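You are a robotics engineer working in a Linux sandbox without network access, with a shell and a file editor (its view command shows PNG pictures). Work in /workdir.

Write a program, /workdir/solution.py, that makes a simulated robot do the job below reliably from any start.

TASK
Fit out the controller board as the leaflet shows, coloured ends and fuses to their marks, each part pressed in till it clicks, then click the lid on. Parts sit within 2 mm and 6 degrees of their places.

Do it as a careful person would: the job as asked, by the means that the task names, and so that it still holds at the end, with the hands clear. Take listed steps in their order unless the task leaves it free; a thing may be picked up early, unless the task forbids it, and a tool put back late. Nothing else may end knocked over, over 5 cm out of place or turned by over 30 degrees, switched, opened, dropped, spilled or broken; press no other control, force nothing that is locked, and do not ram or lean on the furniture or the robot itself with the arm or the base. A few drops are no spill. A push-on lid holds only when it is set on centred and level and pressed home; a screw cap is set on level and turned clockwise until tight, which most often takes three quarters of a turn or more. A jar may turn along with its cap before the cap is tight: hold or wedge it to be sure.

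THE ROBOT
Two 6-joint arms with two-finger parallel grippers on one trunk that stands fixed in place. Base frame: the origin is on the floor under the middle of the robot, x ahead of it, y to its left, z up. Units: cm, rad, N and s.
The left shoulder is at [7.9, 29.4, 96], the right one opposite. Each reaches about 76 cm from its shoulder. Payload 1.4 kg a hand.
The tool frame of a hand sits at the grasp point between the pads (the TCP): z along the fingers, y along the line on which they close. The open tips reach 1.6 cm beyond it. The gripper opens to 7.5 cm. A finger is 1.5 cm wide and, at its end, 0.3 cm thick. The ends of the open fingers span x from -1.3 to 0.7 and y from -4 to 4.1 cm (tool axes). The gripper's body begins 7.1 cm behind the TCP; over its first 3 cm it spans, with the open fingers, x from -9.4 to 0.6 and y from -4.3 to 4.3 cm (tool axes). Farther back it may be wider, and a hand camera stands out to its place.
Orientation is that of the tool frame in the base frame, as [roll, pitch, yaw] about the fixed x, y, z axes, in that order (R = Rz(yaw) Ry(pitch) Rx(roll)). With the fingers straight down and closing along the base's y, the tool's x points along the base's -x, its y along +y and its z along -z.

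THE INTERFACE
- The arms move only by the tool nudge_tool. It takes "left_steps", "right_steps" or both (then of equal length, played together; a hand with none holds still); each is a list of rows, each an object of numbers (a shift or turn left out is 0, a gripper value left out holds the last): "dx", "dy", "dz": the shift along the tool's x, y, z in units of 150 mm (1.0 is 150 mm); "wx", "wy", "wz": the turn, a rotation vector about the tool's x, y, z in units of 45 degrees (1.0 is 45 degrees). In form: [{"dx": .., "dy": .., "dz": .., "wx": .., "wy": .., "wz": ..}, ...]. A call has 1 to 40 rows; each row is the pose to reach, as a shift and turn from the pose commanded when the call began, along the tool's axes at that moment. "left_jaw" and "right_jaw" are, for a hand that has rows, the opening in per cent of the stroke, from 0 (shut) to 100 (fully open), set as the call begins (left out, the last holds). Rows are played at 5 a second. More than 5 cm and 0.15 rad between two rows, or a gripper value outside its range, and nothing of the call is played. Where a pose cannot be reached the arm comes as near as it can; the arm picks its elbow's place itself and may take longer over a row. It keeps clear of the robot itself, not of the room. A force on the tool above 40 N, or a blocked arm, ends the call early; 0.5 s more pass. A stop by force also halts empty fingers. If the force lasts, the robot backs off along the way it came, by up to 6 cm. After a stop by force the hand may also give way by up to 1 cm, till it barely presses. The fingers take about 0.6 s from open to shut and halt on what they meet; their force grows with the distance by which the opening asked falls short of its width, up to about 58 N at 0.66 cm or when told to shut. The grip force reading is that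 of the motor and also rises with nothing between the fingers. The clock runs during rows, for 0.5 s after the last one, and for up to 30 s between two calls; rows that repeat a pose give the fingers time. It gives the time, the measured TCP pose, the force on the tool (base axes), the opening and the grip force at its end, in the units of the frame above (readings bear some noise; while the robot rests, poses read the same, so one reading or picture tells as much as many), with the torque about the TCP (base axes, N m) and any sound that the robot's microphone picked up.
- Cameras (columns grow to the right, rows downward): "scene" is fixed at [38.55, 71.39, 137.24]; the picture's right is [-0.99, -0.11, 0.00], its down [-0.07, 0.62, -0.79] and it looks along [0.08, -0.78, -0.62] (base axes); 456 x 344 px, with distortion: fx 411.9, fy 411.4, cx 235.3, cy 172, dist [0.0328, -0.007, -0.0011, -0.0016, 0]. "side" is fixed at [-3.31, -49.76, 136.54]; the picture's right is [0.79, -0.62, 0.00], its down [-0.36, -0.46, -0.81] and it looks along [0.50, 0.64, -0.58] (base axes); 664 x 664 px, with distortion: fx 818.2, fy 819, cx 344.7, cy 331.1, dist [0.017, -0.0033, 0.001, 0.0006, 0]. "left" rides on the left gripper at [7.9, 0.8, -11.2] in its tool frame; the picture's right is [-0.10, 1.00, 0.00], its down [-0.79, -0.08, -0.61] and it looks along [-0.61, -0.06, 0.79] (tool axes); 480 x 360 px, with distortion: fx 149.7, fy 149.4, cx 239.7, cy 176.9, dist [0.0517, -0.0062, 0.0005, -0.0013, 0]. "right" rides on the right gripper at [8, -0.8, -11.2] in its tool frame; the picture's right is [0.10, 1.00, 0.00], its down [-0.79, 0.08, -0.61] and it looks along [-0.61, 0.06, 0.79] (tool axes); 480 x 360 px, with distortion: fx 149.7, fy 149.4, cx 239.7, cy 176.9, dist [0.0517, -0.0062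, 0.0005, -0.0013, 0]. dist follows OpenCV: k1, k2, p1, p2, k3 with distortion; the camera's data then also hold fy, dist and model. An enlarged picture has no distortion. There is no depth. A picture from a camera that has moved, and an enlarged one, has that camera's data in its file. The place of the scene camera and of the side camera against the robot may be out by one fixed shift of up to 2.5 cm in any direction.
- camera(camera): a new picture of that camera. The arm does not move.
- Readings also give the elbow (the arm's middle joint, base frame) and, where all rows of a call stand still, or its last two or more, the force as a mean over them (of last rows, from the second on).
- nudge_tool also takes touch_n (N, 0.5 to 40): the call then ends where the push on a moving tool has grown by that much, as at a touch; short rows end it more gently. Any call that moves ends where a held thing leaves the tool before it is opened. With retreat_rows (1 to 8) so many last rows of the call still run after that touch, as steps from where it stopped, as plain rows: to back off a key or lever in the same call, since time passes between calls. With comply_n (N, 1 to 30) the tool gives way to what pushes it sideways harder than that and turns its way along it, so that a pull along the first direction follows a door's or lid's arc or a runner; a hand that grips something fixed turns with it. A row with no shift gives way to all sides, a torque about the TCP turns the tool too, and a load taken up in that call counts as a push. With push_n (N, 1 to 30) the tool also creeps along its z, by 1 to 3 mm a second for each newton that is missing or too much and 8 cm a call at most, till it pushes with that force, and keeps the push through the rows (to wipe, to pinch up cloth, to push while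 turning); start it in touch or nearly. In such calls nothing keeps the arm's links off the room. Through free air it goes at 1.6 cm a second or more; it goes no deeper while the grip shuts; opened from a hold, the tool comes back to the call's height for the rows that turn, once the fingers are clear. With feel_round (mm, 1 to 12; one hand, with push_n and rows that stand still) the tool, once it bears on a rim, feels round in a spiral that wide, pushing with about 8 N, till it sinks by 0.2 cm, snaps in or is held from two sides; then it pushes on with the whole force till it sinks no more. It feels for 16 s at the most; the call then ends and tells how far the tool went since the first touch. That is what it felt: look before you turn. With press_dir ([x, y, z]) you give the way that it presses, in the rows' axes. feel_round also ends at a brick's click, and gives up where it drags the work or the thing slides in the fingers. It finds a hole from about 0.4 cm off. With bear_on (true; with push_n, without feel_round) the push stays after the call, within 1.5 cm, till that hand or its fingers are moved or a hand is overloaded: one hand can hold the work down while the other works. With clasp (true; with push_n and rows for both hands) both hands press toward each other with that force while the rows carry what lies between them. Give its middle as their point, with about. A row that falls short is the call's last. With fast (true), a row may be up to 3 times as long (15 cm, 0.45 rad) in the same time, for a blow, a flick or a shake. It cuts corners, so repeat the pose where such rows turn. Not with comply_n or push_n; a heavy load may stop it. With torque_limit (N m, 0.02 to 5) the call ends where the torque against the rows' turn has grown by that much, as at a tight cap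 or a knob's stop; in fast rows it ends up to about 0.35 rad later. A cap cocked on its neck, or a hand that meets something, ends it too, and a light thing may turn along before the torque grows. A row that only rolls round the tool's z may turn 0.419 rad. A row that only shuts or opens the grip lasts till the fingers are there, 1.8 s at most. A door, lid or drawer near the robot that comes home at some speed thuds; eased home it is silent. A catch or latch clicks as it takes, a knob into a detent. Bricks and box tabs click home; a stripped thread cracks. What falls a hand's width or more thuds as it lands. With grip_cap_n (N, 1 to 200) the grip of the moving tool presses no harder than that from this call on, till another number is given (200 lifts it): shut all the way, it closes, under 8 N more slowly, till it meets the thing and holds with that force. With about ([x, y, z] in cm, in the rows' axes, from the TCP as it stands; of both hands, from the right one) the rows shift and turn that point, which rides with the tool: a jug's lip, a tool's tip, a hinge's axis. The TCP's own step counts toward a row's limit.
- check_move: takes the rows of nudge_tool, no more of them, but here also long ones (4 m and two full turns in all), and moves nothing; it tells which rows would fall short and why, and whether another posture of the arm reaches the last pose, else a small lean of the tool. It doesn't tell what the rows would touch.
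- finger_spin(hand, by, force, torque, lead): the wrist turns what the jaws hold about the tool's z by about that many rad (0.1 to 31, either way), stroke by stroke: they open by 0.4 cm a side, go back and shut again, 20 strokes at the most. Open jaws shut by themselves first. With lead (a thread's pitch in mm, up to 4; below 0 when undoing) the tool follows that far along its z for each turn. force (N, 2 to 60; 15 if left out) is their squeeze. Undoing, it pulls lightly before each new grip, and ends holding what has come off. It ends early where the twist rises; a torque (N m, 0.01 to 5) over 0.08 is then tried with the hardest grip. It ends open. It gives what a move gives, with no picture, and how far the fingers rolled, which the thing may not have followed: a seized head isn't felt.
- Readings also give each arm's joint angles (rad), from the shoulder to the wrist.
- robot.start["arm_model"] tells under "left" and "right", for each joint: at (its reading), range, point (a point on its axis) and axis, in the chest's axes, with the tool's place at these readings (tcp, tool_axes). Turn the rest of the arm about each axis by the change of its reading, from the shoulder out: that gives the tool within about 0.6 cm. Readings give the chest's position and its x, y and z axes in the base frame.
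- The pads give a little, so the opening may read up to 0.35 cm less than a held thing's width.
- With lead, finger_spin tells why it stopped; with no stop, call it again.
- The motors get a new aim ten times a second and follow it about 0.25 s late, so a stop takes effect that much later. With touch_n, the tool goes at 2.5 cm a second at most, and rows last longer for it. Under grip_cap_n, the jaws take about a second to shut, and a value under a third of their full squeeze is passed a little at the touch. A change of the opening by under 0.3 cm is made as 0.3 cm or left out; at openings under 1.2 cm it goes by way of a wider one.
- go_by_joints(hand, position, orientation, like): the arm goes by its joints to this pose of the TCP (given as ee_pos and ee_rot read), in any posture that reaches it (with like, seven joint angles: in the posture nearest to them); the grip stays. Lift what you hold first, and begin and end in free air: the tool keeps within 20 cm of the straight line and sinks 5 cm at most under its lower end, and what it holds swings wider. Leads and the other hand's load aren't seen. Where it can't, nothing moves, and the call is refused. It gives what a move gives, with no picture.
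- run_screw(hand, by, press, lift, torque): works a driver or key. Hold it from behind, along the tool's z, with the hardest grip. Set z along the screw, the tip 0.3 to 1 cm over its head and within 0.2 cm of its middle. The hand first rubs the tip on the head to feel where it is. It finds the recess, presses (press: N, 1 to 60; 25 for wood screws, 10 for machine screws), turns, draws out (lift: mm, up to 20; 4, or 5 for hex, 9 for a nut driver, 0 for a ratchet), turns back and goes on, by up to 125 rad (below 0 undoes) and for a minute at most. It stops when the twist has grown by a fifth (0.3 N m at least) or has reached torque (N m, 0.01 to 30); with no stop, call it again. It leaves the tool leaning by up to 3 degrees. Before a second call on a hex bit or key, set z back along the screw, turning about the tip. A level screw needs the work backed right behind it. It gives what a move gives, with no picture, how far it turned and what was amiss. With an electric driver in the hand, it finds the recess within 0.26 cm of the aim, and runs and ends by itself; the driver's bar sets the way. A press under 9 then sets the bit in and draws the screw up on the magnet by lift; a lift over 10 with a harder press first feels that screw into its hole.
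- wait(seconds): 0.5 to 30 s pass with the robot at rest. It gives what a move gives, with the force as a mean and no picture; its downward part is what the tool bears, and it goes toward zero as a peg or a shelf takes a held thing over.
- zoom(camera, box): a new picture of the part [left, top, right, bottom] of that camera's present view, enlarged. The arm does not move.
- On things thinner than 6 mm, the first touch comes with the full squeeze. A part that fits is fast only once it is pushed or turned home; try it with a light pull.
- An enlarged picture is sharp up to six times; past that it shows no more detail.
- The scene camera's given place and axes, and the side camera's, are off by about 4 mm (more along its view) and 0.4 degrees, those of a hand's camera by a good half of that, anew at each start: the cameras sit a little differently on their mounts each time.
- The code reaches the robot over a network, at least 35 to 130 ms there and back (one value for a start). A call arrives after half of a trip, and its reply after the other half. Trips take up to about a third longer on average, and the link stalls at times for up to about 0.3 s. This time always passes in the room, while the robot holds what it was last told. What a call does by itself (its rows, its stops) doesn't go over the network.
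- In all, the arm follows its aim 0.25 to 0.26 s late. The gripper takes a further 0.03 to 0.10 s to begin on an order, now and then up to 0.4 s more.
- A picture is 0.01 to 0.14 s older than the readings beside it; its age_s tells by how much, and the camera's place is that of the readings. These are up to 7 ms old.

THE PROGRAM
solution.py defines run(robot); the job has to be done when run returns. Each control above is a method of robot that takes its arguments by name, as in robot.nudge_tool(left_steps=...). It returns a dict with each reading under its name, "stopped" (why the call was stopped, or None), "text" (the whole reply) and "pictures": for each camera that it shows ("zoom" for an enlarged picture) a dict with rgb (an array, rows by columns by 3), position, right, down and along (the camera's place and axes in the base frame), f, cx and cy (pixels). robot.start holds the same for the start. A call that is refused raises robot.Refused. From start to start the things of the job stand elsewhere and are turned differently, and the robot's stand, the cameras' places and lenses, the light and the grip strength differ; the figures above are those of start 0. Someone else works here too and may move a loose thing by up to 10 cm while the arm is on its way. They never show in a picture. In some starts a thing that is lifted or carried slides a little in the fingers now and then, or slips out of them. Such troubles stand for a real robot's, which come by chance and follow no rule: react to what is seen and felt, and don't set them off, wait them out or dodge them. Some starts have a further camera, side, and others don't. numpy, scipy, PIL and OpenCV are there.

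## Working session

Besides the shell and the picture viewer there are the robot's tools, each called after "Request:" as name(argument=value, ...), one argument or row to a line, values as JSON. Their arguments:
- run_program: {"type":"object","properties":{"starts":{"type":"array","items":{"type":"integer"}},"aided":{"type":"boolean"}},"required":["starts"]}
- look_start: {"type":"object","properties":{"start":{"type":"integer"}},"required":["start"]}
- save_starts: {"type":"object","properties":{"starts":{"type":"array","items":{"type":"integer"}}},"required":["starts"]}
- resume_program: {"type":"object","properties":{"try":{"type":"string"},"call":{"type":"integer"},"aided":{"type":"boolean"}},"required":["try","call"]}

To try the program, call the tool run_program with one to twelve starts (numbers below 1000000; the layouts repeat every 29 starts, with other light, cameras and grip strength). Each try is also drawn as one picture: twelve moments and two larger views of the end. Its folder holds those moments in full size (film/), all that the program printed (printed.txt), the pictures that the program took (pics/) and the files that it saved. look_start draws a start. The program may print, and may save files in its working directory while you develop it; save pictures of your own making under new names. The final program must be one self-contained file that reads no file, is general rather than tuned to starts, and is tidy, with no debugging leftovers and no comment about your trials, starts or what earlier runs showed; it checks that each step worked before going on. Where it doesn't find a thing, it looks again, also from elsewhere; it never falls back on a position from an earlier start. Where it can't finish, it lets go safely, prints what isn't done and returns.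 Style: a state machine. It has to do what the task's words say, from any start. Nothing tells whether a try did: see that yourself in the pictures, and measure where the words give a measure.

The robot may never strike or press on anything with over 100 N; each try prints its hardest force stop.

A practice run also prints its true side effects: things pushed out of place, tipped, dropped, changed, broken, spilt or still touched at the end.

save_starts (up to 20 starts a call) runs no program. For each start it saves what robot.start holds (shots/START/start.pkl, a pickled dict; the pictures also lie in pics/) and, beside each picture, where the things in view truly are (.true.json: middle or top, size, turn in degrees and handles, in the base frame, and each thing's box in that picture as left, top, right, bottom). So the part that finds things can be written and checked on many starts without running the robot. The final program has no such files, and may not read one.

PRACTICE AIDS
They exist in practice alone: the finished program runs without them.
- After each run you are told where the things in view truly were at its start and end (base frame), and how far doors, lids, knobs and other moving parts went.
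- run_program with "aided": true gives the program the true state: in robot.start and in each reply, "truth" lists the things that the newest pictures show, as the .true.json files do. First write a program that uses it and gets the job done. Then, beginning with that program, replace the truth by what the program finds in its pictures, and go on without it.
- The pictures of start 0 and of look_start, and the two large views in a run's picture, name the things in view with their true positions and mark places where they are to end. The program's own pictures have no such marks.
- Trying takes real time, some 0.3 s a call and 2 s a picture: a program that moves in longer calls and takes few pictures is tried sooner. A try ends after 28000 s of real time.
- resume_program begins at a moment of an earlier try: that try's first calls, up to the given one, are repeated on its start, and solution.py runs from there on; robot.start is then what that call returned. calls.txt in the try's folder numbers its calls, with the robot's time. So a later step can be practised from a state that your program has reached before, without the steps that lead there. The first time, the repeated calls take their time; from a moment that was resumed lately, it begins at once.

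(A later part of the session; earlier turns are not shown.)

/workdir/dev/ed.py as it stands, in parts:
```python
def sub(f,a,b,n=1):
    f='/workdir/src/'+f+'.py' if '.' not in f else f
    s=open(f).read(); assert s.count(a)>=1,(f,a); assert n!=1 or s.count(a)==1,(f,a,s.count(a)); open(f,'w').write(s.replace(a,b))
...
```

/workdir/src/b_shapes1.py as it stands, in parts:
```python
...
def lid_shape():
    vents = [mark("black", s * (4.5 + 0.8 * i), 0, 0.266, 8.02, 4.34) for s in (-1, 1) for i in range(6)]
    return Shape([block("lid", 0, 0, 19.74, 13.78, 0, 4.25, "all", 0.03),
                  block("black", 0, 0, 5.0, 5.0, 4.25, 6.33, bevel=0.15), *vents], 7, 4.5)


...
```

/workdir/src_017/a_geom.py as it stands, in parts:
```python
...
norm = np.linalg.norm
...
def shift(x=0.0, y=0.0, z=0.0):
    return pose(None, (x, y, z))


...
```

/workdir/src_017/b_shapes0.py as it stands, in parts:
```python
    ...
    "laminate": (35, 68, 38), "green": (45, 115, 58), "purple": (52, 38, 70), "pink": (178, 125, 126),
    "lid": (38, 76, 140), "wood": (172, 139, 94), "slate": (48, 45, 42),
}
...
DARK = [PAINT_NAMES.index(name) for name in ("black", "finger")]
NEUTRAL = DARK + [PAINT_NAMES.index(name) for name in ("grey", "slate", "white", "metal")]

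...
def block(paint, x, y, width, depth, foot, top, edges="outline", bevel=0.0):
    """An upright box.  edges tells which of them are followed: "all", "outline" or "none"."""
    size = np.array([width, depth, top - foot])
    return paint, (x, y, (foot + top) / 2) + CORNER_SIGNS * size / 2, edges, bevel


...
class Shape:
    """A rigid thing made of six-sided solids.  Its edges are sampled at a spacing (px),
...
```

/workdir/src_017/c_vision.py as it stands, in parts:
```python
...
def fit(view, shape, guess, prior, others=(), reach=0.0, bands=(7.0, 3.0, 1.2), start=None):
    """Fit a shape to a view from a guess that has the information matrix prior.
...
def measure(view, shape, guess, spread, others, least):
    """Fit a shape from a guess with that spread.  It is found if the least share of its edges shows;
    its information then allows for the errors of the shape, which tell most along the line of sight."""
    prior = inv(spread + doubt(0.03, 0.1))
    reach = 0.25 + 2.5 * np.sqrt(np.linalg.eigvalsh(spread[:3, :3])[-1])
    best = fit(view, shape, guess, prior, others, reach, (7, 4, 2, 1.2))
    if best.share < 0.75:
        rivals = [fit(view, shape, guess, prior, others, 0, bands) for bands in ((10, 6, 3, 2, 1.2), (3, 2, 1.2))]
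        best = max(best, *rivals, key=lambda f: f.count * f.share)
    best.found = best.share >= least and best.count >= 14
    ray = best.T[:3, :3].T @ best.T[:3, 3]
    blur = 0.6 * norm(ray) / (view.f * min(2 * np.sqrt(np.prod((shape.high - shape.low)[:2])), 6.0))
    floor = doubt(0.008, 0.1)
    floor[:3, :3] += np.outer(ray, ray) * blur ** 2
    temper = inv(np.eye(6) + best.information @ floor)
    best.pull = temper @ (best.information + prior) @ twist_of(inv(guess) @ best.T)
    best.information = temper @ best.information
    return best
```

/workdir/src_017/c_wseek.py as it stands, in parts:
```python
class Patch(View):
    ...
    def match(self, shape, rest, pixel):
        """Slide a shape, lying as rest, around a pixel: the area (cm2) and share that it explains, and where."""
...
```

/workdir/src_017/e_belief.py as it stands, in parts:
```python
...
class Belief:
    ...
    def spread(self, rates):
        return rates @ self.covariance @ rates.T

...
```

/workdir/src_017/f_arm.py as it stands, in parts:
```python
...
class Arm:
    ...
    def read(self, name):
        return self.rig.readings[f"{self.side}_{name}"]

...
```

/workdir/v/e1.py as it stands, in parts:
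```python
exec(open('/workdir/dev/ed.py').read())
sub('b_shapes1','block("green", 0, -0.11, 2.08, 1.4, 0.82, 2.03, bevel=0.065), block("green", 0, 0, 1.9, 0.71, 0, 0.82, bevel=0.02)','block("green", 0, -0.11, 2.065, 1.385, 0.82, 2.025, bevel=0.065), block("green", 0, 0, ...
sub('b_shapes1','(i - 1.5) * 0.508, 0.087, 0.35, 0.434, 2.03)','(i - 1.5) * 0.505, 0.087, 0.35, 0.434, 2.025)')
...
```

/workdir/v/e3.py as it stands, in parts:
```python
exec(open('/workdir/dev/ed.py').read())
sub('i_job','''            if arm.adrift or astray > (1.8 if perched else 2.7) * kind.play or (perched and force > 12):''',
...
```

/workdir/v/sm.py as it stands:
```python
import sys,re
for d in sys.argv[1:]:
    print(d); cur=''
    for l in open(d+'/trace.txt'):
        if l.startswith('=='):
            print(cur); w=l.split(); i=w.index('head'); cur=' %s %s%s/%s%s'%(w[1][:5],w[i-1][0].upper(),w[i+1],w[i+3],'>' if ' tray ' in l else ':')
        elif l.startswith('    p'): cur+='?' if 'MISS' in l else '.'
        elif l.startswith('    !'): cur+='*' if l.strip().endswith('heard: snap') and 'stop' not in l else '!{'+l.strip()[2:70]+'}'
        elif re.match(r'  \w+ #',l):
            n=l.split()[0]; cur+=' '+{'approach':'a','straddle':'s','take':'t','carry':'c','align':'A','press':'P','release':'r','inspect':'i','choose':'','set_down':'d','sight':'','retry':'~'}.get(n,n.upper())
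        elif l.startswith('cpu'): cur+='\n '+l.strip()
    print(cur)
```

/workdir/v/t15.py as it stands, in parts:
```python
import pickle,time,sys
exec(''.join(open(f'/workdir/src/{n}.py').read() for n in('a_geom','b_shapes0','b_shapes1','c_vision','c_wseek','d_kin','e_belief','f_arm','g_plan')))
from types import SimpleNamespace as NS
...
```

```bash
cd /workdir && cp -r src src_020 && cat dev/ed.py && python3 - <<'E'
exec(open('dev/ed.py').read())
sub('b_shapes0','''"lid": (38, 76, 140), "wood"''','''"lid": (38, 76, 140), "navy": (35, 43, 68), "wood"''')
sub('b_shapes0','''("grey", "slate", "white", "metal")''','''("grey", "slate", "navy", "white", "metal")''')
sub('b_shapes1','''    return Shape([block("lid", 0, 0, 19.74, 13.78, 0, 4.25, "all", 0.03),
''','''    return Shape([block("navy", 0, 0, 19.74, 13.78, 0, 4.22, "all", 0.03), block("lid", 0, 0, 19.74, 13.78, 4.22, 4.25, bevel=0.03),
''')
sub('c_vision','''        rivals = [fit(view, shape, guess, prior, others, 0, bands) for bands in ((10, 6, 3, 2, 1.2), (3, 2, 1.2))]
''','''        rivals = [fit(view, shape, guess, prior, others, 0, bands) for bands in ((10, 6, 3, 2, 1.2), (3, 2, 1.2))]
        sight = guess[:3, :3].T @ guess[:3, 3] / norm(guess[:3, 3])
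        depth = np.sqrt(sight @ spread[:3, :3] @ sight)
        rivals += [fit(view, shape, guess, prior, others, reach, (7, 4, 2, 1.2), guess @ shift(*sight * depth * step))
                   for step in (-2, -1, 1, 2) if depth > 0.8]
''')
E
python3 v/sm.py runs/020_* | cut -c1-900
```

```text
def sub(f,a,b,n=1):
    f='/workdir/src/'+f+'.py' if '.' not in f else f
    s=open(f).read(); assert s.count(a)>=1,(f,a); assert n!=1 or s.count(a)==1,(f,a,s.count(a)); open(f,'w').write(s.replace(a,b))
def cut(f,a,b,new):
    f='/workdir/src/'+f+'.py' if '.' not in f else f
    s=open(f).read(); i=s.index(a); j=s.index(b,i) if b else len(s); open(f,'w').write(s[:i]+new+s[j:])
runs/020_start103
 CALIBRATE.. SURVEY.......... SEARCH.?.......... 
 motor L90/25: a. s... t. c . A?... P..??.*. r i. 
 motor R90/20> a. s...... t. c d. r i. 
 motor L90/15: a. s... t. c . A?. P.....*. r i. 
 motor R90/25> a. s... t. c d. r i. 
 motor L90/10: a. s... t. c . A.. P.???*? r i. 
 motor R90/30> a. s... t. c d. r i. 
 motor L90/10: a. s... t. c . A.. P?.??*? r i. 
 motor L90/35> a. s... t. c d? r i. 
 motor L90/10: a. s... t. c . A.. P??..*? r i. 
 red L180/15: a. s... t. c . A.. P.... ~ . A.. P....*. r i. 
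 blue L180/10: a. s... t. c . A?. P....*. r i. 
 termi L90/10: a. s... t. c . A.. P....*. r i. 
 termi L90/20: a. s..... t. c . A.... P....*. r i. 
 relay R-90/15> a. 
 relay R90/15> a. s..... t. c d. r i. 
 relay L90/10: a. s... t. c . A.. P.... ~ . A.. P.... ~ . A.. P.......*. r i. 
 radio L90/25: a. s... t. c . A.... P....*. r i. 
 lid R90/10> a? FORGET SURVEY...... SEARCH 
 lid R90/10> a. s... t. c d. r i. 
 lid L90/30: a. s..... t. c . A.... P.....*. r i.  FINISH
 cpu 81.722683041 pics 291
runs/020_start73
 CALIBRATE.. SURVEY.......... SEARCH..?......... 
 motor L90/30: a. s... t. c . A.... P....*. r i. 
 motor R90/25> a. s... t. c d. r i. 
 motor L90/15: a. s... t. c . A.. P....*. r i. 
 motor R90/30> a. s..... t. c d. r i. 
 motor L90/15: a. s... t. c . A.. P....*. r i. 
 motor R90/30> a. s.... t. c d. r i. 
 motor L90/15: a. s... t. c . A.. P....*. r i. 
 motor R90/40> a. s... t. c d. r i. 
 motor L90/15: a. s... t. c . A.. P....*. r i. 
 blue L180/10: a. s... t? c . A??? P...?*. r i. 
 red L180/5: a. s... t. c . A.. P....*. r i. 
 termi L90/20: a. s... t. c . A.. P....*. r i. 
 termi L90/30: a. s... t. c . A...... P...*. r i. 
 radio L90/30: a. s... t. c . A.. P.....*. r i. 
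 relay R-90/15> a. s... t. c d. r i. 
 relay L180/10: a. s.... t. c . A.. P.... ~ . A... P.... ~ . A.... P......*. r i. 
 lid R90/10> a? FORGET SURVEY...... SEARCH 
 lid R-90/10> a. s... t. c d. r i. 
 lid L180/25: a. s... t. c!{616 stopped in row 5 (left hand): the held thing left the tool; the } RECOVER LOSE FORGET SURVEY...... SEARCH 
 lid L0/25: a. s........ t. c . A... P.....*. r i.  FINISH
 cpu 75.257258514 pics 295
runs/020_start75
 CALIBRATE.. SURVEY.......... SEARCH........... 
 motor L90/25: a. s... t. c . A.. P.... ~ . A.. P....*. r i. 
 motor L90/25: a. s... t. c . A.. P....*. r i. 
 motor L90/25: a. s... t. c . A.. P....*. r i. 
 motor R90/25> a. s.... t. c d. r i. 
 motor L90/10: a. s... t. c . A...... P....*. r i. 
 motor R90/30> a. s... t. c d. r i. 
 motor L90/10: a. s... t. c . A.. P....*. r i. 
 red L180/15: a. s... t. c . A.. P....*. r i. 
 blue L180/10: a. s... t. c . A.. P....*. r i. 
 termi L90/10: a. s.... t. c . A.. P....*. r i. 
 termi L90/15: a. s... t. c . A.... P....*. r i. 
 relay R-90/15> a. s... t? c d? r i. 
 relay L180/10: a. s....... t. c . A.. P.... ~ . A.. P.... ~ . A.. P.... ~ . A.. P......*. r i. 
 radio L90/15: a. s... t. c . A.. P.....*. r i. 
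 lid R90/10> a. s.... t. c d. r i. 
 lid L90/25: a. s... t. c . A... P.....*. r i.  FINISH
 cpu 67.376138361 pics 269
runs/020_start78
 CALIBRATE.. SURVEY.......... SEARCH.........?.. 
 motor L90/20> a. s... t. c d? SEARCH....??..??..?..  c d? SEARCH....?...?.??..  c d? SEARCH.....?..?.??..  c d? PUT_BACK c d? FINISH
 cpu 39.019245732 pics 116
runs/020_start80
 CALIBRATE.. SURVEY.......... SEARCH........... 
 motor R90/20> a. s... t. c d. r i. 
 motor L180/25: a. s... t. c . A.. P....*. r i. 
 motor L90/25: a. s... t. c . A..... P.?..*. r i. 
 motor R90/25> a. s... t. c d. r i. 
 motor L90/10: a. s... t. c . A.. P.???*? r i. 
 motor R90/30> a. s... t. c d. r i. 
 motor L90/10: a. s... t. c . A.. P...?*? r i. 
 motor L90/35> a. s... t. c d. r i. 
 motor L90/15: a. s... t. c . A.. P....*. r i. 
 red L180/20: a. s... t. c . A...... P....*. r i. 
 blue L180/15: a. s... t? c . A.. P....*. r i. 
 termi R180/10> a. s... t. c d. r i. 
 termi L180/20: a. s... t. c . A.. P....*. r i. 
 termi L90/15: a. s... t. c . A.. P....*. r i. 
 relay R-90/15> a. s... t? c d? r i. 
 relay L180/10: a. s... t. c . A.. P.... ~ . A.. P.......*. r i. 
 radio L90/20: a. s... t. c . A.. P....*. r i. 
 lid R-90/10> a. s... t. c d. r i. 
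 lid L180/25: a. s... t. c . A....... P.....*. r i.  FINISH
 cpu 67.868935688 pics 267
runs/020_start81
 CALIBRATE.. SURVEY.......... SEARCH........... 
 motor L90/20> a. s.... t. c d. r i. 
 motor L-90/10: a. s... t. c . A.. P.... ~ . A.. P?.?.*? r i. 
 motor R90/25> a. s... t. c d. r i. 
 motor L-90/10: a. s... t. c . A??? P????*? r i. 
 motor L90/30> a. s... t. c d. r i. 
 motor L-90/10: a. s... t. c . A.. P????*? r i. 
 motor R90/30> a. s.... t. c d. r i. 
 motor L-90/0: a. s.... t. c . A.? P...?*? r i. 
 motor L90/35> a. s... t. c d. r i. 
 motor L-90/10: a. s.... t. c . A.... P???? ~ . A.. P????*? r i. 
 red L180/10: a. s... t. c . A.... P....*. r i. 
 blue L180/10: a. s... t. c . A?? P....*. r i. 
 termi L0/0: a. s... t. c . A.. P....*. r i. 
 termi L90/15> a. s..... t. c d. r i. 
 termi L180/10: a. s... t. c . A.. P...*. r i. 
 radio L0/15: a. s... t. c . A... P....*. r i. 
 relay L-90/30: a. s..... t. c . A.. P......*. r i. 
 lid R0/15> a. s... t. c d. r i. 
 lid L-90/25: a. s... t. c . A....... P....*. r i.  FINISH
 cpu 80.228525782 pics 278
runs/020_start83
 CALIBRATE.. SURVEY.......... SEARCH........... 
 motor R90/15> a. s.... t. c d. r i. 
 motor L0/25: a. s..... t. c . A... P....*. r i. 
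 motor R90/20> a. s..... t. c d. r i. 
 motor L-90/20: a. s... t. c . A.. P....*? r i. 
 motor R90/20> a. s... t. c d. r i. 
 motor L-90/20: a. s... t. c . A.. P....*. r i. 
 motor R90/25> a. s... t. c d. r i. 
 motor L-90/20: a. s.... t. c . A.... P.??.*? r i. 
 motor R90/30> a. s... t. c d. r i. 
 motor L0/20: a. s... t. c . A..... P.... ~ . A.. P....*? r i. 
 blue L180/25: a. s... t. c . A.. P....*. r i. 
 red L180/15: a. s... t. c . A.. P....*. r i. 
 termi L0/30: a. s... t. c . A.. P....*. r i. 
 termi R90/10> a. s... t. c d. r i. 
 termi L0/20: a. s... t. c . A.... P....*. r i. 
 radio R90/10> a. s... t. c d. r i. 
 radio L0/30: a. s..... t. c . A...... P....*. r i. 
 relay R-90/10> a. s... t. c d. r i. 
 relay L180/25: a. s... t. c . A.. P......*. r i. 
 lid R0/40: a. s... t. c . A....... P......*. r i.  FINISH
 cpu 82.513171367 pics 287
runs/020_start87
 CALIBRATE.. SURVEY.......... SEARCH........... 
 motor L0/30: a. s... t. c . A.. P....*. r i. 
 motor L0/30: a. s... t. c . A.. P....*. r i. 
 motor L90/30> a. s... t. c d. r i. 
 motor L0/20: a. s... t. c . A.. P....*. r i. 
 motor R90/30> a. s... t. c d. r i. 
 motor L90/10: a. s... t. c . A.? P????*? r i. 
 motor L90/40> a. s... t. c d. r i. 
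 motor L90/10: a. s... t. c . A.. P?...*. r i. 
 blue L180/15: a. s... t. c . A.. P....*. r i. 
 red L180/10: a. s... t. c . A... P....*. r i. 
 termi L0/15: a. s... t. c . A.. P....*. r i. 
 termi L0/20: a. s... t. c . A.. P....*. r i. 
 radio L0/30: a. s... t. c . A.. P....*. r i. 
 relay R-90/20> a. s... t. c d. r i. 
 relay L180/25: a. s... t. c . A.. P.... ~ . A... P......*. r i. 
 lid R0/20> a. s... t. c d. r i. 
 lid L180/25: a. s.... t. c . A... P.....*. r i.  FINISH
 cpu 62.275815361 pics 245
runs/020_start88
 CALIBRATE.. SURVEY.......... SEARCH........... 
 motor L0/25: a. s.... t. c . A.. P....*. r i. 
 motor R90/25> a. s... t. c d. r i. 
 motor L-90/10: a. s... t. c . A?. P????*? r i. 
 motor R90/25> a. s... t. c d. r i. 
 motor L-90/10: a. s... t. c . A.. P?.??*? r i. 
 motor L90/30> a. s... t. c d. r i. 
 motor L-90/10: a. s... t. c . A?? P????*? r i. 
 motor L90/40> a. s..... t. c d. r i. 
 motor L-90/10: a. s... t. c . A?? P???? ~ . A?. P???*? r i. 
 blue L180/10: a. s... t. c . A.. P....*. r i. 
 red L180/10: a. s.... t. c . A.. P....*. r i. 
 termi L0/10: a. s... t. c . A.. P.... ~ . A.. P...*. r i. 
 termi L0/20: a. s... t. c . A... P.... ~ . A.. P...*. r i. 
 radio L0/15: a. s... t. c . A.. P...*. r i. 
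 relay R-90/15> a. s..... t. c d. r i. 
 relay L-90/10: a. s...... t. c . A.. P.....*. r i. 
 lid R90/10> a. s... t. c d. r i. 
 lid L90/25: a. s.... t. c . A... P...*. r i.  FINISH
 cpu 76.388917235 pics 269
runs/020_start92
 CALIBRATE.. SURVEY.......... SEARCH........... 
 motor R90/20> a. s... t. c d. r i. 
 motor L180/35: a. s.... t. c . A.. P.....*. r i. 
 motor R90/25> a. s... t. c d. SEARCH....?.....  c d. r i. 
 motor R-90/10> a. s... t. c d. r i. 
 motor L180/30: a. s... t. c . A.. P.....*. r i. 
 motor R90/25> a. s... t. c d. r i. 
 motor R-90/10> a. s..... t. c d. r i. 
 motor L180/25: a. s... t. c . A...... P.....*. r i. 
 motor R90/30> a. s... t. c d. r i. 
 motor L90/20: a. s... t. c . A.. P.....*. r i. 
 motor R90/40> a. s... t. c d. r i. 
 motor L90/15: a. s.... t. c . A...... P....*. r i. 
 red L180/30: a. s... t. c . A... P....*. r i. 
 blue L180/25: a. s..... t. c . A... P....*. r i. 
 termi R180/10> a. s... t. c d. r i. 
 termi L180/30: a. s... t. c . A.... P....*. r i. 
 termi R180/20> a. s....... t. c d. r i. 
 termi L180/25: a. s... t. c . A... P....*. r i. 
 relay R-90/15> a. s..... t? c d. r i. 
 relay L180/20: a. s... t. c . A.... P.......*. r i. 
 radio R90/10> a. s... t. c d. r i. 
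 radio L90/20: a. s... t. c . A.. P.....*. r i. 
 lid R-90/10> a. s... t. c d. r i. 
 lid L180/35: a. s..... t. c . A....... P.....*. r i.  FINISH
 cpu 84.93529695699999 pics 344
runs/020_start97
 CALIBRATE.. SURVEY.......... SEARCH........... 
 motor L0/25: a. s... t. c . A.. P.......... REGRIP*.. P.. r i. 
 motor L0/30: a. s........ t. c . A.. P.....*. r i. 
 motor L90/30> a. s... t. c d. r i. 
 motor L-90/10: a. s... t. c . A.. P.....*. r i. 
 motor L90/35> a. s... t. c d. r i. 
 motor L-90/10: a. s... t. c . A.? P????*? r i. 
 motor R90/30> a. s... t. c d. r i. 
 motor L-90/10: a. s... t. c . A..... P????*? r i. 
 blue L180/10: a. s... t. c . A.. P.....*. r i. 
 red L180/10: a. s... t. c . A.. P.....*. r i. 
 termi L0/10: a. s... t. c . A.. P....*. r i. 
 termi L0/15: a. s... t. c . A.. P....*. r i. 
 radio L0/15: a. s.... t. c . A.. P.....*. r i. 
 relay R-90/20> a. s... t. c d? r i. 
 relay L-90/10: a. s... t. c . A..... P........*. r i. 
 lid R0/15> a. s... t. c d. r i. 
 lid L-90/25: a. s... t. c!{573 stopped in row 11 (left hand): the held thing left the tool; the} RECOVER LOSE FORGET SURVEY...... SEARCH 
 lid L-90/15: a. s.... t. c . A... P.?...*. r i.  FINISH
 cpu 73.452169239 pics 275
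runs/020_start98
 CALIBRATE.. SURVEY.......... SEARCH........... 
 motor R90/15> a. s... t. c d. r i. 
 motor L180/25: a. s... t. c . A.. P....*. r i. 
 motor R90/20> a. s... t. c d. r i. 
 motor L90/25: a. s... t. c . A..... P.... ~ . A.. P....*. r i. 
 motor R90/20> a. s... t. c d. r i. 
 motor L90/20: a. s... t. c . A...... P....*. r i. 
 motor R90/25> a. s... t. c d. r i. 
 motor L90/20: a. s... t. c . A.. P.... ~ . A.. P.... ~ . A... P....*. r i. 
 motor R90/30> a. s... t. c d. r i. 
 motor L90/20: a. s... t. c . A.. P....*. r i. 
 red L180/20: a. s.... t? c . A...... P....*. r i. 
 blue L180/20: a. s.... t. c . A.. P....*. r i. 
 termi R180/10> a. s... t. c d. r i. 
 termi L180/20: a. s... t. c . A.. P....*. r i. 
 termi R180/10> a. s... t. c d. r i. 
 termi L180/20: a. s... t. c . A...... P....*. r i. 
 relay R-90/10> a. s... t. c d. r i. 
 relay L180/20: a. s... t. c . A...... P.... ~ . A.. P......*. r i. 
 radio R90/10> a. s... t. c d. r i. 
 radio L90/20: a. s... t. c . A.. P.... ~ . A..... P....*. r i. 
 lid R0/10> a. s... t. c d. r i. 
 lid L180/35: a. s... t. c . A....... P....*. r i.  FINISH
 cpu 91.385814491 pics 332
```

```bash
cd /workdir && python3 v/t45.py 020 | cut -c1-200 | tail -40; python3 v/t52.py 020 | cut -c1-200 | tail -20
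```

```text
020_103 fuse ('180', '15') el45 4(0.15 -0.03 z0.73 t0) *(-0.19 0.02 z0.07 t1)
020_103 relay ('90', '10') el49 4(-0.03 0.01 z0.41 t0) 4(0.23 -0.04 z0.55 t0) *(0.03 0.01 z-0.05 t0)
020_73 relay ('180', '10') el51 4(0.03 -0.06 z0.43 t0) 4(0.22 -0.04 z0.55 t0) *(0.02 0.04 z-0.04 t0)
020_75 motor ('90', '25') el39 4(-0.02 0.23 z0.61 t1) *(-0.08 -0.01 z-0.00 t0)
020_75 relay ('180', '10') el52 4(0.02 0.01 z0.42 t0) 4(0.28 -0.07 z0.60 t0) 4(0.00 0.07 z0.47 t0) *(0.00 -0.01 z-0.01 t0)
020_80 relay ('180', '10') el50 4(-0.12 -0.01 z0.51 t0) *(0.03 -0.03 z-0.09 t0)
020_81 motor ('-90', '10') el51 4(-0.05 0.14 z0.47 t0) *(0.08 -0.03 z-0.12 t0)
020_81 motor ('-90', '10') el50 4(-0.17 -0.02 z0.48 t1) *(0.07 -0.04 z-0.09 t0)
020_83 motor ('0', '20') el42 4(-0.15 0.05 z0.52 t0) *(0.04 -0.02 z-0.06 t0)
020_87 relay ('180', '25') el37 4(-0.01 0.09 z0.44 t0) *(-0.08 0.04 z-0.02 t0)
020_88 motor ('-90', '10') el50 4(-0.14 -0.01 z0.47 t0) *(0.07 0.01 z-0.09 t0)
020_88 terminal ('0', '10') el50 4(-0.01 0.08 z0.63 t0) *(0.08 -0.00 z-0.12 t0)
020_88 terminal ('0', '20') el40 4(0.05 0.11 z0.66 t0) *(0.15 0.03 z-0.08 t0)
020_97 motor ('0', '25') el37 10(0.00 -0.03 z-0.03 t0) 2(0.11 -0.02 z-0.07 t0)
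020_98 motor ('90', '25') el36 4(-0.12 -0.16 z0.64 t0) *(-0.08 -0.01 z0.02 t0)
020_98 motor ('90', '20') el42 4(-0.11 -0.16 z0.57 t0) 4(-0.06 -0.14 z0.56 t0) *(-0.02 -0.00 z-0.02 t0)
020_98 relay ('180', '20') el40 4(0.03 0.04 z0.42 t0) *(-0.05 0.02 z-0.07 t0)
020_98 radio ('90', '20') el41 4(-0.18 0.01 z0.48 t0) *(0.03 0.00 z-0.07 t0)
ray side up | fwd z | rot
motor 54 [ 0.02 -0.01 -0.03 -0.01 -0.04 -0.04  0.03 -0.01] [0.07 0.02 0.02 0.06 0.05 0.12 0.14 0.13]
fuse 22 [-0.03  0.   -0.09 -0.09 -0.04 -0.03 -0.14 -0.01] [0.1  0.02 0.03 0.07 0.07 0.11 0.18 0.09]
terminal 22 [ 0.03 -0.01 -0.01  0.01 -0.03 -0.02 -0.01 -0.  ] [0.09 0.01 0.02 0.07 0.06 0.14 0.17 0.1 ]
relay 11 [ 0.08 -0.01 -0.03  0.03 -0.08 -0.06  0.01 -0.03] [0.1  0.04 0.02 0.07 0.07 0.27 0.26 0.12]
radio 11 [ 0.02  0.01 -0.02  0.   -0.03  0.02  0.08 -0.03] [0.06 0.02 0.02 0.05 0.04 0.11 0.13 0.07]
lid 11 [ 0.13  0.03 -0.1   0.05 -0.16 -0.03 -0.04 -0.01] [0.11 0.07 0.08 0.09 0.1  0.13 0.18 0.13]
tart103 54 motor set_down [ 0.01 -0.00 -0.21|-0.5 -0.1  0.3] still 0.36/71 jump 0.79/166 ncc 0.36 dy -0.110
start73 167 termi align [ 0.00  0.01 -0.21| 0.5 -0.1  0.0] still 0.12/19 jump 0.83/111 ncc 0.07 dy 0.111
start80 55 motor align [ 0.01  0.02 -0.19| 0.6 -0.3  0.2] still 0.37/83 jump 0.74/169 ncc 0.29 dy 0.009
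start80 79 motor align [ 0.01  0.04 -0.19| 0.4 -0.2 -0.3] still 0.40/79 jump 0.67/129 ncc 0.63 dy -0.113
start87 91 motor align [ 0.00 -0.02 -0.11|-0.3 -0.2 -0.2] still 0.45/93 jump 0.64/134 ncc 0.69 dy -0.087
start97 225 relay align [ 0.01 -0.01 -0.23|-0.5 -0.1  0.0] still 0.35/33 jump 0.88/84 ncc 0.20 dy -0.113
start98 62 motor align [ 0.01  0.03 -0.22|-0.3 -0.2  0.3] still 0.34/77 jump 0.68/158 ncc 0.38 dy -0.111
```

```bash
cd /workdir && cat > v/t66.py <<'E'
import re,glob,sys,collections
R=collections.defaultdict(list)
for d in sorted(glob.glob('runs/%s_*'%sys.argv[1])):
    L=open(d+'/trace.txt').read().split('\n'); cur=None
    for l in L:
        m=re.match(r'  (\w+) #',l)
        if m:
            if cur and cur['z']: R[cur['k']].append((d[-3:],m.group(1)=='release',cur['z'],cur['F']))
            cur=dict(z=[],k=None,F=[]) if m.group(1)=='press' else None
        elif cur is not None:
            m=re.findall(r'(\w+) [f ]*[\d.]+/\d+(?: MISS)? off\[ *(\S+) +(\S+) +(\S+)\|',l)
            if m: cur['k']=m[-1][0]; cur['z'].append(float(m[-1][3])); cur['F'].append(int(float(re.findall(r'F\[.*? *(-?\d+)\.\]',l)[-1])))
for k,v in R.items():
    print(k,'OK z@12:',sorted(z[min(3,len(z)-2)] for d,ok,z,F in v if ok and len(z)>2)); print('   miss',sorted(z[-1] for d,ok,z,F in v if not ok))
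for x in R['relay']: print(x)
E
python3 v/t66.py 020; for s in 73 97; do grep -n -B9 -A12 "held thing left" runs/020_start$s/trace.txt | cut -c1-210; done
```

```text
motor OK z@12: [-0.09, -0.04, -0.01, 0.0, 0.01, 0.01, 0.01, 0.01, 0.02, 0.02, 0.03, 0.03, 0.03, 0.03, 0.04, 0.04, 0.04, 0.04, 0.04, 0.04, 0.04, 0.05, 0.05, 0.05, 0.05, 0.06, 0.06, 0.06, 0.06, 0.06, 0.07, 0.07, 0.07, 0.07, 0.08, 0.08, 0.08, 0.08, 0.09, 0.09, 0.1, 0.1, 0.11, 0.11, 0.11, 0.11, 0.11, 0.11, 0.12, 0.12, 0.12, 0.12, 0.13, 0.17]
   miss [-0.03, 0.47, 0.47, 0.48, 0.52, 0.56, 0.57, 0.61, 0.64]
red OK z@12: [0.1, 0.3, 0.3, 0.31, 0.32, 0.33, 0.39, 0.41, 0.41, 0.41, 0.43]
   miss [0.73]
blue OK z@12: [0.1, 0.24, 0.24, 0.25, 0.27, 0.28, 0.3, 0.32, 0.33, 0.37, 0.37]
   miss []
termi OK z@12: [-0.06, -0.02, -0.01, 0.01, 0.02, 0.02, 0.03, 0.03, 0.03, 0.03, 0.06, 0.07, 0.08, 0.1, 0.1, 0.1, 0.11, 0.12, 0.14, 0.15, 0.15, 0.17]
   miss [0.63, 0.66]
relay OK z@12: [0.12, 0.25, 0.33, 0.36, 0.37, 0.37, 0.39, 0.4, 0.4, 0.4, 0.46]
   miss [0.41, 0.42, 0.42, 0.43, 0.44, 0.47, 0.51, 0.55, 0.55, 0.6]
radio OK z@12: [0.2, 0.22, 0.23, 0.27, 0.28, 0.28, 0.3, 0.31, 0.32, 0.33, 0.34]
   miss [0.48]
lid OK z@12: [-0.17, -0.02, -0.01, 0.01, 0.01, 0.03, 0.03, 0.05, 0.05, 0.06, 0.09]
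   miss []
('103', False, [0.55, 0.49, 0.45, 0.41], [6, 5, 9, 12])
('103', False, [0.56, 0.58, 0.56, 0.55], [7, 7, 11, 13])
('103', True, [0.57, 0.48, 0.44, 0.4, 0.32, 0.24, 0.2, -0.05], [6, 4, 10, 13, 13, 18, 19, 20])
('t73', False, [0.58, 0.48, 0.46, 0.43], [5, 7, 10, 11])
('t73', False, [0.55, 0.57, 0.56, 0.55], [5, 7, 10, 12])
('t73', True, [0.54, 0.48, 0.44, 0.4, 0.36, 0.24, -0.04], [5, 6, 6, 12, 16, 18, 18])
('t75', False, [0.55, 0.52, 0.48, 0.42], [6, 6, 7, 12])
('t75', False, [0.6, 0.62, 0.61, 0.6], [6, 8, 9, 13])
('t75', False, [0.56, 0.52, 0.5, 0.47], [6, 6, 7, 12])
('t75', True, [0.61, 0.52, 0.49, 0.46, 0.34, 0.27, -0.01], [6, 4, 7, 10, 14, 17, 18])
('t80', False, [0.53, 0.54, 0.53, 0.51], [5, 5, 8, 13])
('t80', True, [0.6, 0.47, 0.41, 0.37, 0.25, 0.2, 0.16, -0.09], [4, 5, 9, 11, 13, 17, 20, 22])
('t81', True, [0.46, 0.42, 0.4, 0.36, 0.26, 0.22, -0.05], [8, 6, 11, 14, 16, 20, 19])
('t83', True, [0.54, 0.49, 0.45, 0.39, 0.29, 0.23, -0.03], [6, 7, 7, 13, 16, 18, 19])
('t87', False, [0.6, 0.49, 0.47, 0.44], [6, 7, 9, 12])
('t87', True, [0.47, 0.47, 0.43, 0.33, 0.26, 0.21, -0.02], [8, 7, 9, 14, 17, 20, 20])
('t88', True, [0.35, 0.28, 0.23, 0.12, 0.05, -0.22], [7, 7, 10, 14, 19, 17])
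('t92', True, [0.53, 0.48, 0.45, 0.4, 0.28, 0.24, 0.2, -0.07], [5, 7, 7, 11, 15, 19, 20, 21])
('t97', True, [0.48, 0.36, 0.28, 0.25, 0.22, 0.23, 0.08, 0.01, -0.24], [3, 5, 7, 10, 13, 16, 18, 20, 23])
('t98', False, [0.55, 0.46, 0.44, 0.42], [5, 7, 9, 12])
('t98', True, [0.52, 0.45, 0.42, 0.37, 0.24, 0.17, -0.07], [6, 8, 8, 13, 15, 20, 20])
463-  approach #603
464-    p263 lid 0.98/250 tool[-0.41  0.05  3.75| 0.2  0.2 -0.4] F[-7.  7. -1.] w6.16
465-  straddle #606
466-    p264 lid 0.96/210 tool[ 0.16 -0.03  1.62|-0.1 -0.4 -0.0] F[-3.  4.  1.] w6.16
467-    p265 lid 0.92/213 tool[ 0.10  0.01  0.44|-0.0 -0.3 -0.1] F[0. 0. 2.] w6.16
468-    p266 lid 0.92/217 tool[ 0.07  0.03  0.08| 0.1 -0.2 -0.1] F[-1.  0.  2.] w6.16
469-  take #612
470-    p267 lid 0.91/220 held[-0.19  0.03  0.22| 0.2  0.3  0.0] F[-0. -0. -4.] w4.97
471-  carry #615
472:    ! 616 stopped in row 5 (left hand): the held thing left the tool; the commanded pose is now the measured one
473-  recover #616
474-  lose #619
475-  forget #619
476-  survey #619
477-    p269 lid 0.76/91 tool[-24.42 38.13 15.95|38.2  0.2 175.8] F[-5. -3. -2.] w7.46
478-    p270 lid 0.66/111 tool[-24.41 38.07 15.98|38.3  0.2 175.8] F[-5. -3. -2.] w7.46
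479-    p271 other 0.88/49 at(49.8 -12.6 74.32 91)
480-    p272 board 0.82/372
481-    p273 other 0.91/75 at(49.7 -12.6 74.32 91)
482-    p274 board 0.88/76
483-  search #632
484-  choose #632
427-  approach #560
428-    p247 lid 0.80/118 tool[ 0.21 -0.33  3.89|-0.9  0.2  0.4] F[-7.  8. -1.] w6.21
429-  straddle #563
430-    p248 lid 0.87/123 tool[ 0.25 -0.02  1.65| 0.0 -0.8  0.2] F[-5.  6.  0.] w6.21
431-    p249 lid 0.90/137 tool[-0.11  0.03  0.54| 0.2  0.2 -0.1] F[ 0. -0.  2.] w6.21
432-    p250 lid 0.87/133 tool[-0.09  0.02 -0.02| 0.1  0.1 -0.1] F[-4.  4.  0.] w6.21
433-  take #569
434-    p251 lid 0.89/134 held[-0.05  0.10 -0.03| 0.4  0.4 -0.1] F[ 2. -2. -5.] w4.97
435-  carry #572
436:    ! 573 stopped in row 11 (left hand): the held thing left the tool; the commanded pose is now the measured one
437-  recover #573
438-  lose #576
439-  forget #576
440-  survey #576
441-    p253 lid 0.87/124 tool[ 2.37  9.08 16.17| 5.2 -0.1 -17.0] F[-5.  5. -3.] w7.51
442-    p254 lid 0.91/230 tool[ 2.61  9.05 15.93| 4.8  0.7 -17.4] F[-5.  5. -3.] w7.51
443-    p255 other 0.91/59 at(49.0 -9.4 74.11 89)
444-    p256 board 0.72/96
445-    p257 other 0.91/53 at(49.0 -9.2 74.09 89)
446-    p258 board 0.70/267
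447-  search #588
448-  choose #588
```

```bash
cd /workdir && ls dev && cat mk.sh dev/drop.py dev/dropall.py; sed -i 's/^for x in R\[.relay.\]: print(x)/for k in R:\n    for x in R[k]:\n        if not x[1]: print(k,x)/' v/t66.py; python3 v/t66.py '0[12][07]' | grep False | cut -c1-120
```

```text
armdata.pkl
ba.py
base.py
drop.py
dropall.py
dump.py
e1.py
e2.py
e3.py
e4.py
e5.py
e6.py
e7.py
e8.py
ed.py
fits_board.pkl
hook.py
layouts.pkl
lib.py
par.json
plot.py
pm.py
replay.py
stop.py
stub.py
trace.py
u.py
x0.py
#!/bin/bash
# usage: mk.sh [dev files...]
cd /workdir; cat src/*.py > solution.py; for f in "$@"; do cat dev/$f.py >> solution.py; done; python3 -B -c "import solution"

# ---- dev: let go of parts in mid-carry
RNG=[None]; DROPPED=set()
def _dropping(self):
    arm=self.arm
    if RNG[0] is None: RNG[0]=np.random.default_rng(int(self.rig.robot.start['left_ee_pos'][0]*100))
    play=arm.play
    def p(rows,**k):
        arm.play=lambda *a,**k:None
        far=[norm(T[:2,3]-rows[0][:2,3]) for T in rows]; d=RNG[0].uniform(1,min(far[-1],22)-1); n=max(1,int(np.searchsorted(far,d))-2)
        play(rows[:n]); play(rows[n:n+5],opening=arm.opening+0.4); arm.grip(0)
    arm.play=p
def carry(self):
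    self.aim=Aim(self.part.kind); _dropping(self); self.travel(self.arm,self.tool_for(3.3)); del self.arm.play
    [s for st in self.steps for s in st if s.kind is self.part.kind and not s.part][0].part=self.part; self.part.parent=None
    if sum(not s.part for st in self.steps for s in st)>1: return self.choose
    for arm in self.rig.arms:
        self.overlook(arm,(self.scene.tray.middle+self.scene.board.middle)/2)
        arm.snap(self.scene.tray.corners(1)); arm.snap(self.scene.board.corners(3))
    return self.finish
Job.carry=carryTraceback (most recent call last):
  File "/workdir/v/t66.py", line 4, in <module>
    L=open(d+'/trace.txt').read().split('\n'); cur=None
      ~~~~^^^^^^^^^^^^^^^^
FileNotFoundError: [Errno 2] No such file or directory: 'runs/010_start12/trace.txt'
```

```bash
cd /workdir && (python3 v/t66.py 020; python3 v/t66.py 017) | grep False | cut -c1-110
```

```text
motor ('t75', False, [0.6, 0.62, 0.61, 0.61], [7, 6, 10, 14])
motor ('t81', False, [0.48, 0.49, 0.48, 0.47], [5, 7, 10, 13])
motor ('t81', False, [0.47, 0.47, 0.47, 0.48], [8, 8, 11, 14])
motor ('t83', False, [0.51, 0.51, 0.51, 0.52], [5, 8, 10, 15])
motor ('t88', False, [0.47, 0.48, 0.47, 0.47], [10, 11, 14, 16])
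motor ('t97', False, [0.3, 0.1, 0.08, 0.07, 0.06, -0.02, -0.02, -0.02, -0.02, -0.03], [1, 3, 6, 11, 15, 17, 21
motor ('t98', False, [0.6, 0.63, 0.63, 0.64], [7, 9, 10, 15])
motor ('t98', False, [0.57, 0.58, 0.56, 0.57], [8, 8, 10, 13])
motor ('t98', False, [0.56, 0.58, 0.57, 0.56], [6, 8, 9, 14])
red ('103', False, [0.78, 0.74, 0.73, 0.73], [2, 5, 9, 12])
termi ('t88', False, [0.64, 0.63, 0.62, 0.63], [4, 7, 11, 15])
termi ('t88', False, [0.68, 0.67, 0.67, 0.66], [3, 7, 11, 15])
relay ('103', False, [0.55, 0.49, 0.45, 0.41], [6, 5, 9, 12])
relay ('103', False, [0.56, 0.58, 0.56, 0.55], [7, 7, 11, 13])
relay ('t73', False, [0.58, 0.48, 0.46, 0.43], [5, 7, 10, 11])
relay ('t73', False, [0.55, 0.57, 0.56, 0.55], [5, 7, 10, 12])
relay ('t75', False, [0.55, 0.52, 0.48, 0.42], [6, 6, 7, 12])
relay ('t75', False, [0.6, 0.62, 0.61, 0.6], [6, 8, 9, 13])
relay ('t75', False, [0.56, 0.52, 0.5, 0.47], [6, 6, 7, 12])
relay ('t80', False, [0.53, 0.54, 0.53, 0.51], [5, 5, 8, 13])
relay ('t87', False, [0.6, 0.49, 0.47, 0.44], [6, 7, 9, 12])
relay ('t98', False, [0.55, 0.46, 0.44, 0.42], [5, 7, 9, 12])
radio ('t98', False, [0.49, 0.49, 0.48, 0.48], [4, 6, 9, 13])
motor ('t60', False, [0.61, 0.61, 0.6, 0.59], [5, 5, 7, 12])
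motor ('t63', False, [0.4, 0.27, 0.13, 0.12, 0.12, 0.1, 0.11, 0.1, 0.09, 0.07], [2, 1, 6, 11, 15, 18, 19, 23, 
motor ('t64', False, [0.57, 0.58, 0.56, 0.55], [5, 5, 10, 15])
motor ('t64', False, [0.45, 0.46, 0.45, 0.44], [4, 6, 9, 15])
motor ('t65', False, [0.55], [7])
motor ('t65', False, [0.56], [4])
motor ('t65', False, [0.49, 0.49, 0.49, 0.54], [8, 5, 9, 13])
motor ('t65', False, [0.5], [3])
motor ('t68', False, [0.42, 0.43, 0.43, 0.43], [3, 6, 7, 10])
motor ('t69', False, [0.36], [1])
motor ('t74', False, [0.53, 0.49], [6, 8])
red ('t65', False, [0.73, 0.75, 0.73, 0.74], [8, 7, 11, 14])
termi ('t59', False, [0.68, 0.59, 0.58, 0.58, 0.57, 0.57, 0.57, 0.57, 0.57, 0.55], [2, 4, 9, 14, 16, 20, 22, 2
termi ('t59', False, [0.7, 0.63, 0.61, 0.6, 0.6, 0.6, 0.59, 0.6, 0.6, 0.56], [2, 1, 8, 13, 15, 19, 22, 23, 24,
termi ('t62', False, [0.64, 0.6, 0.58, 0.58, 0.57, 0.57, 0.57, 0.58, 0.56, 0.52], [2, 5, 9, 13, 17, 18, 21, 23
termi ('t63', False, [0.77, 0.77, 0.75, 0.75], [4, 7, 10, 15])
termi ('t63', False, [0.78], [3])
termi ('t64', False, [0.59, 0.59, 0.58, 0.58, 0.58, 0.58, 0.57, 0.57, 0.55, 0.53], [4, 8, 9, 14, 18, 19, 22, 2
termi ('t69', False, [0.7, 0.52, 0.09, 0.04, -0.05, -0.05, -0.05, -0.06, -0.06, -0.16], [1, 2, 3, 10, 16, 19, 
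termi ('t74', False, [0.83], [8])
radio ('t68', False, [0.51], [4])
radio ('t68', False, [0.45, 0.27, -0.15, -0.01], [1, 0, 4, 9])
radio ('t68', False, [0.49, 0.25, -0.27, -0.31, -0.3, -0.3, -0.15, -0.3, -0.33, -0.21], [1, 1, 3, 10, 13, 18, 
radio ('t74', False, [0.47, 0.48, 0.46, 0.45], [6, 6, 8, 13])
relay ('t58', False, [0.53, 0.49, 0.46, 0.44], [5, 3, 10, 14])
relay ('t60', False, [0.56, 0.49, 0.45, 0.42], [6, 4, 8, 11])
relay ('t62', False, [0.57, 0.56, 0.53, 0.47], [7, 5, 7, 12])
relay ('t62', False, [0.59, 0.53, 0.52, 0.51], [6, 7, 5, 9])
relay ('t65', False, [0.58, 0.55, 0.51, 0.46], [6, 2, 5, 10])
```

```bash
cd /workdir && grep -n -B32 -A12 "regrip" runs/020_start97/trace.txt | cut -c1-200; grep -n -A32 "== radio" runs/020_start103/trace.txt | cut -c1-200
```

```text
22-    p23 blue  0.98/59 at(39.5 -1.4 74.51 89)
23-    p24 motor 0.68/41 at(53.9 3.4 74.45 -91)
24-    p25 termi 0.82/76 at(48.7 3.4 74.47 -91)
25-    p26 termi 0.75/64 at(48.6 -1.6 74.48 -91)
26-    p27 motor 0.82/40 at(58.6 -6.8 74.48 -90)
27-  choose #42
28-== motor driver left head 0 lean 25 cost 1.8 at [53.9  3.4 74.5] to slot [55.7 23. ]
29-  approach #42
30-    p28 motor 0.88/89 tool[ 0.02  0.14  3.70| 0.5 -0.1 -0.1] F[ 1. -1.  1.] w3.28
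31-  straddle #44
32-    p29 motor 0.86/133 tool[ 0.12  0.29  1.82| 0.5 -0.2  0.1] F[-5.  2.  1.] w3.28
33-    p30 motor 0.83/112 tool[-0.00 -0.04  0.55|-0.2  0.2 -0.2] F[-1.  0.  2.] w3.28
34-    p31 motor 0.82/107 tool[-0.00 -0.04 -0.03|-0.2  0.2 -0.1] F[-6.  3.  2.] w3.28
35-  take #50
36-    p32 motor 0.71/67 held[-0.00 -0.00  0.44|-0.1 -0.1 -0.3] F[-2.  0. -2.] w1.94
37-  carry #53
38-  sight #54
39-    p33 board 0.90/358
40-  align #55
41-    p34 board 0.75/186 motor 0.79/88 off[ 0.13  0.07  1.53|-0.1 -0.3  0.1] held[-0.00 -0.00  0.44|-0.1 -0.1 -0.3] F[-1.  1.  2.] w1.94
42-    p35 board 0.73/181 motor 0.79/70 off[ 0.01  0.08  0.76| 0.1 -0.2  0.1] held[-0.00 -0.00  0.44|-0.1 -0.1 -0.4] F[-1.  1.  2.] w1.94
43-  press #59
44-    p36 board 0.71/197 motor 0.82/76 off[-0.02 -0.03  0.30| 0.1 -0.1 -0.0] held[-0.00 -0.00  0.44|-0.1 -0.1 -0.4] F[-6.  2.  1.] w1.94
45-    p37 board 0.67/198 motor 0.72/61 off[-0.04 -0.03  0.10| 0.1 -0.0  0.0] held[-0.00 -0.00  0.44|-0.1 -0.1 -0.4] F[ 4. -1.  3.] w1.94
46-    p38 board 0.67/198 motor 0.71/60 off[-0.01 -0.04  0.08| 0.0 -0.0 -0.0] held[-0.00 -0.00  0.44|-0.1 -0.1 -0.4] F[-4.  1.  6.] w1.94
47-    p39 board 0.69/200 motor 0.74/63 off[ 0.01 -0.03  0.07|-0.1 -0.0  0.0] held[-0.00 -0.00  0.44|-0.1 -0.1 -0.4] F[-1. -0. 11.] w1.94
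48-    p40 board 0.68/194 motor 0.73/62 off[ 0.02 -0.03  0.06|-0.1  0.0  0.0] held[-0.00 -0.00  0.44|-0.1 -0.1 -0.4] F[-0. -1. 15.] w1.94
49-    p41 board 0.67/197 motor 0.78/61 off[-0.00 -0.03 -0.02|-0.0 -0.0  0.1] held[-0.00 -0.00  0.44|-0.1 -0.1 -0.4] F[-3.  0. 17.] w1.94
50-    p42 board 0.67/197 motor 0.81/62 off[-0.01 -0.02 -0.02|-0.2  0.0  0.1] held[-0.00 -0.00  0.44|-0.1 -0.1 -0.4] F[ 1. -0. 21.] w1.94
51-    p43 board 0.68/198 motor 0.78/60 off[ 0.00 -0.03 -0.02|-0.1 -0.0  0.1] held[-0.00 -0.00  0.44|-0.1 -0.1 -0.4] F[-1. -0. 23.] w1.94
52-    p44 board 0.66/186 motor 0.79/62 off[-0.01 -0.03 -0.02|-0.2  0.2  0.1] held[-0.00 -0.00  0.44|-0.1 -0.1 -0.4] F[ 1. -1. 26.] w1.94
53-    p45 board 0.66/192 motor 0.77/59 off[-0.00 -0.03 -0.03|-0.3 -0.0  0.0] held[-0.00 -0.00  0.44|-0.1 -0.1 -0.4] F[ 2. -1. 27.] w1.94
54:  regrip #79
55-    ! 81 heard: snap
56-    p46 motor 0.66/90 off[ 0.65 -0.16  0.74|-0.6 -2.9  0.2] aim[0. 0.] F[-0. -0. -3.] w2.65
57-    p47 motor 0.76/84 off[ 0.64 -0.17  0.73|-0.6 -3.2  0.1] aim[0. 0.] F[ 7. -1. -2.] w2.65
58-  press #86
59-    p48 board 0.73/218 motor 0.85/70 off[ 0.11 -0.05 -0.03|-0.1 -0.4  0.0] aim[0. 0.] held[ 0.02  0.00  0.07| 0.0 -0.7  0.0] F[-3.  1.  1.] w1.94
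60-    p49 board 0.69/207 motor 0.83/72 off[ 0.11 -0.03 -0.07|-0.0  0.1 -0.3] aim[0. 0.] held[ 0.02  0.00  0.07| 0.0 -0.7  0.0] F[-6.  0.  2.] w1.94
61-  release #90
62-  inspect #93
63-    p50 board 0.74/315 motor 0.81/83 off[ 0.06 -0.05 -0.04|-0.7 -1.4 -0.8] aim[0. 0.] F[ 1.  0. -4.] w2.84
64-  choose #94
65-== motor driver left head 0 lean 30 cost 2.9 at [53.8 -1.6 74.3] to slot [52.3 22.3]
66-  approach #94
422:== radio module left head 90 lean 25 cost 0.5 at [43.5 -9.1 75.1] to slot [44.7 17.3]
423-  approach #543
424-    p242 radio 0.77/207 tool[ 0.24 -0.03  3.79| 0.1 -0.0  0.0] F[-1.  2.  2.] w3.04
425-  straddle #545
426-    p243 radio 0.76/249 tool[ 0.09 -0.08  1.60|-0.1 -0.1 -0.1] F[-1.  0.  1.] w3.04
427-    p244 radio 0.72/256 tool[ 0.02 -0.02  0.46|-0.1 -0.1 -0.1] F[-4.  5.  1.] w3.04
428-    p245 radio 0.76/251 tool[ 0.08  0.05  0.01|-0.1 -0.2 -0.0] F[-0.  1.  3.] w3.04
429-  take #551
430-    p246 radio 0.93/259 held[-0.00 -0.04 -0.01| 0.2  0.1  0.4] F[ 1. -1. -3.] w1.68
431-  carry #554
432-  sight #555
433-    p247 board 0.88/475
434-  align #556
435-    p248 board 0.74/248 radio 0.82/221 off[-0.11 -0.06  1.40| 0.3 -0.1  0.1] held[-0.00 -0.04 -0.01| 0.2  0.1  0.4] F[-4.  1.  1.] w1.68
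436-    p249 board 0.75/232 radio 0.84/236 off[-0.05 -0.17  0.85| 0.0  0.0  0.2] held[-0.00 -0.04 -0.01| 0.2  0.1  0.4] F[-1.  1.  2.] w1.68
437-    p250 board 0.76/252 radio 0.84/238 off[-0.15  0.03  0.93| 0.1  0.2  0.0] held[-0.00 -0.04 -0.01| 0.2  0.1  0.4] F[-3.  1.  1.] w1.68
438-    p251 board 0.74/236 radio 0.83/238 off[-0.07  0.06  0.88| 0.2  0.1 -0.0] held[-0.00 -0.04 -0.01| 0.2  0.2  0.4] F[-4.  1.  1.] w1.68
439-  press #564
440-    p252 board 0.74/232 radio 0.81/214 off[ 0.00  0.02  0.52| 0.1 -0.2 -0.1] held[-0.00 -0.04 -0.01| 0.2  0.2  0.4] F[-3.  1.  5.] w1.68
441-    p253 board 0.76/249 radio 0.83/231 off[ 0.02  0.05  0.39|-0.1  0.1 -0.1] held[-0.00 -0.04 -0.01| 0.2  0.2  0.4] F[-0.  1.  5.] w1.68
442-    p254 board 0.73/249 radio 0.82/230 off[ 0.02  0.05  0.35|-0.1 -0.0 -0.1] held[-0.00 -0.04 -0.01| 0.2  0.2  0.4] F[ 3. -0.  9.] w1.68
443-    p255 board 0.75/250 radio 0.83/232 off[ 0.02  0.08  0.22| 0.1  0.2 -0.1] held[-0.00 -0.04 -0.01| 0.2  0.2  0.4] F[ 3. -0. 11.] w1.68
444-    ! 573 heard: snap
445-    p256 board 0.79/259 radio 0.78/219 off[ 0.02  0.08 -0.00| 0.0 -0.0 -0.1] held[-0.00 -0.04 -0.01| 0.2  0.2  0.4] F[-0. -0. 11.] w1.68
446-  release #574
447-  inspect #577
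448-    p257 board 0.84/294 radio 0.80/272 off[ 0.00 -0.03  0.05|-0.5  0.2 -0.1] F[ 3. -1. -2.] w2.60
449-  choose #578
450-== lid right head 90 lean 10 cost 3.7 at [ 53.6 -19.4  75.1] to tray [49.6 -9.8]
451-  approach #578
452-    p258 lid 0.39/51 MISS tool[ 0.43  0.10  3.86| 0.3 -0.8  0.2] F[-8. -2. -0.] w6.24
453-  forget #581
454-  survey #581
```

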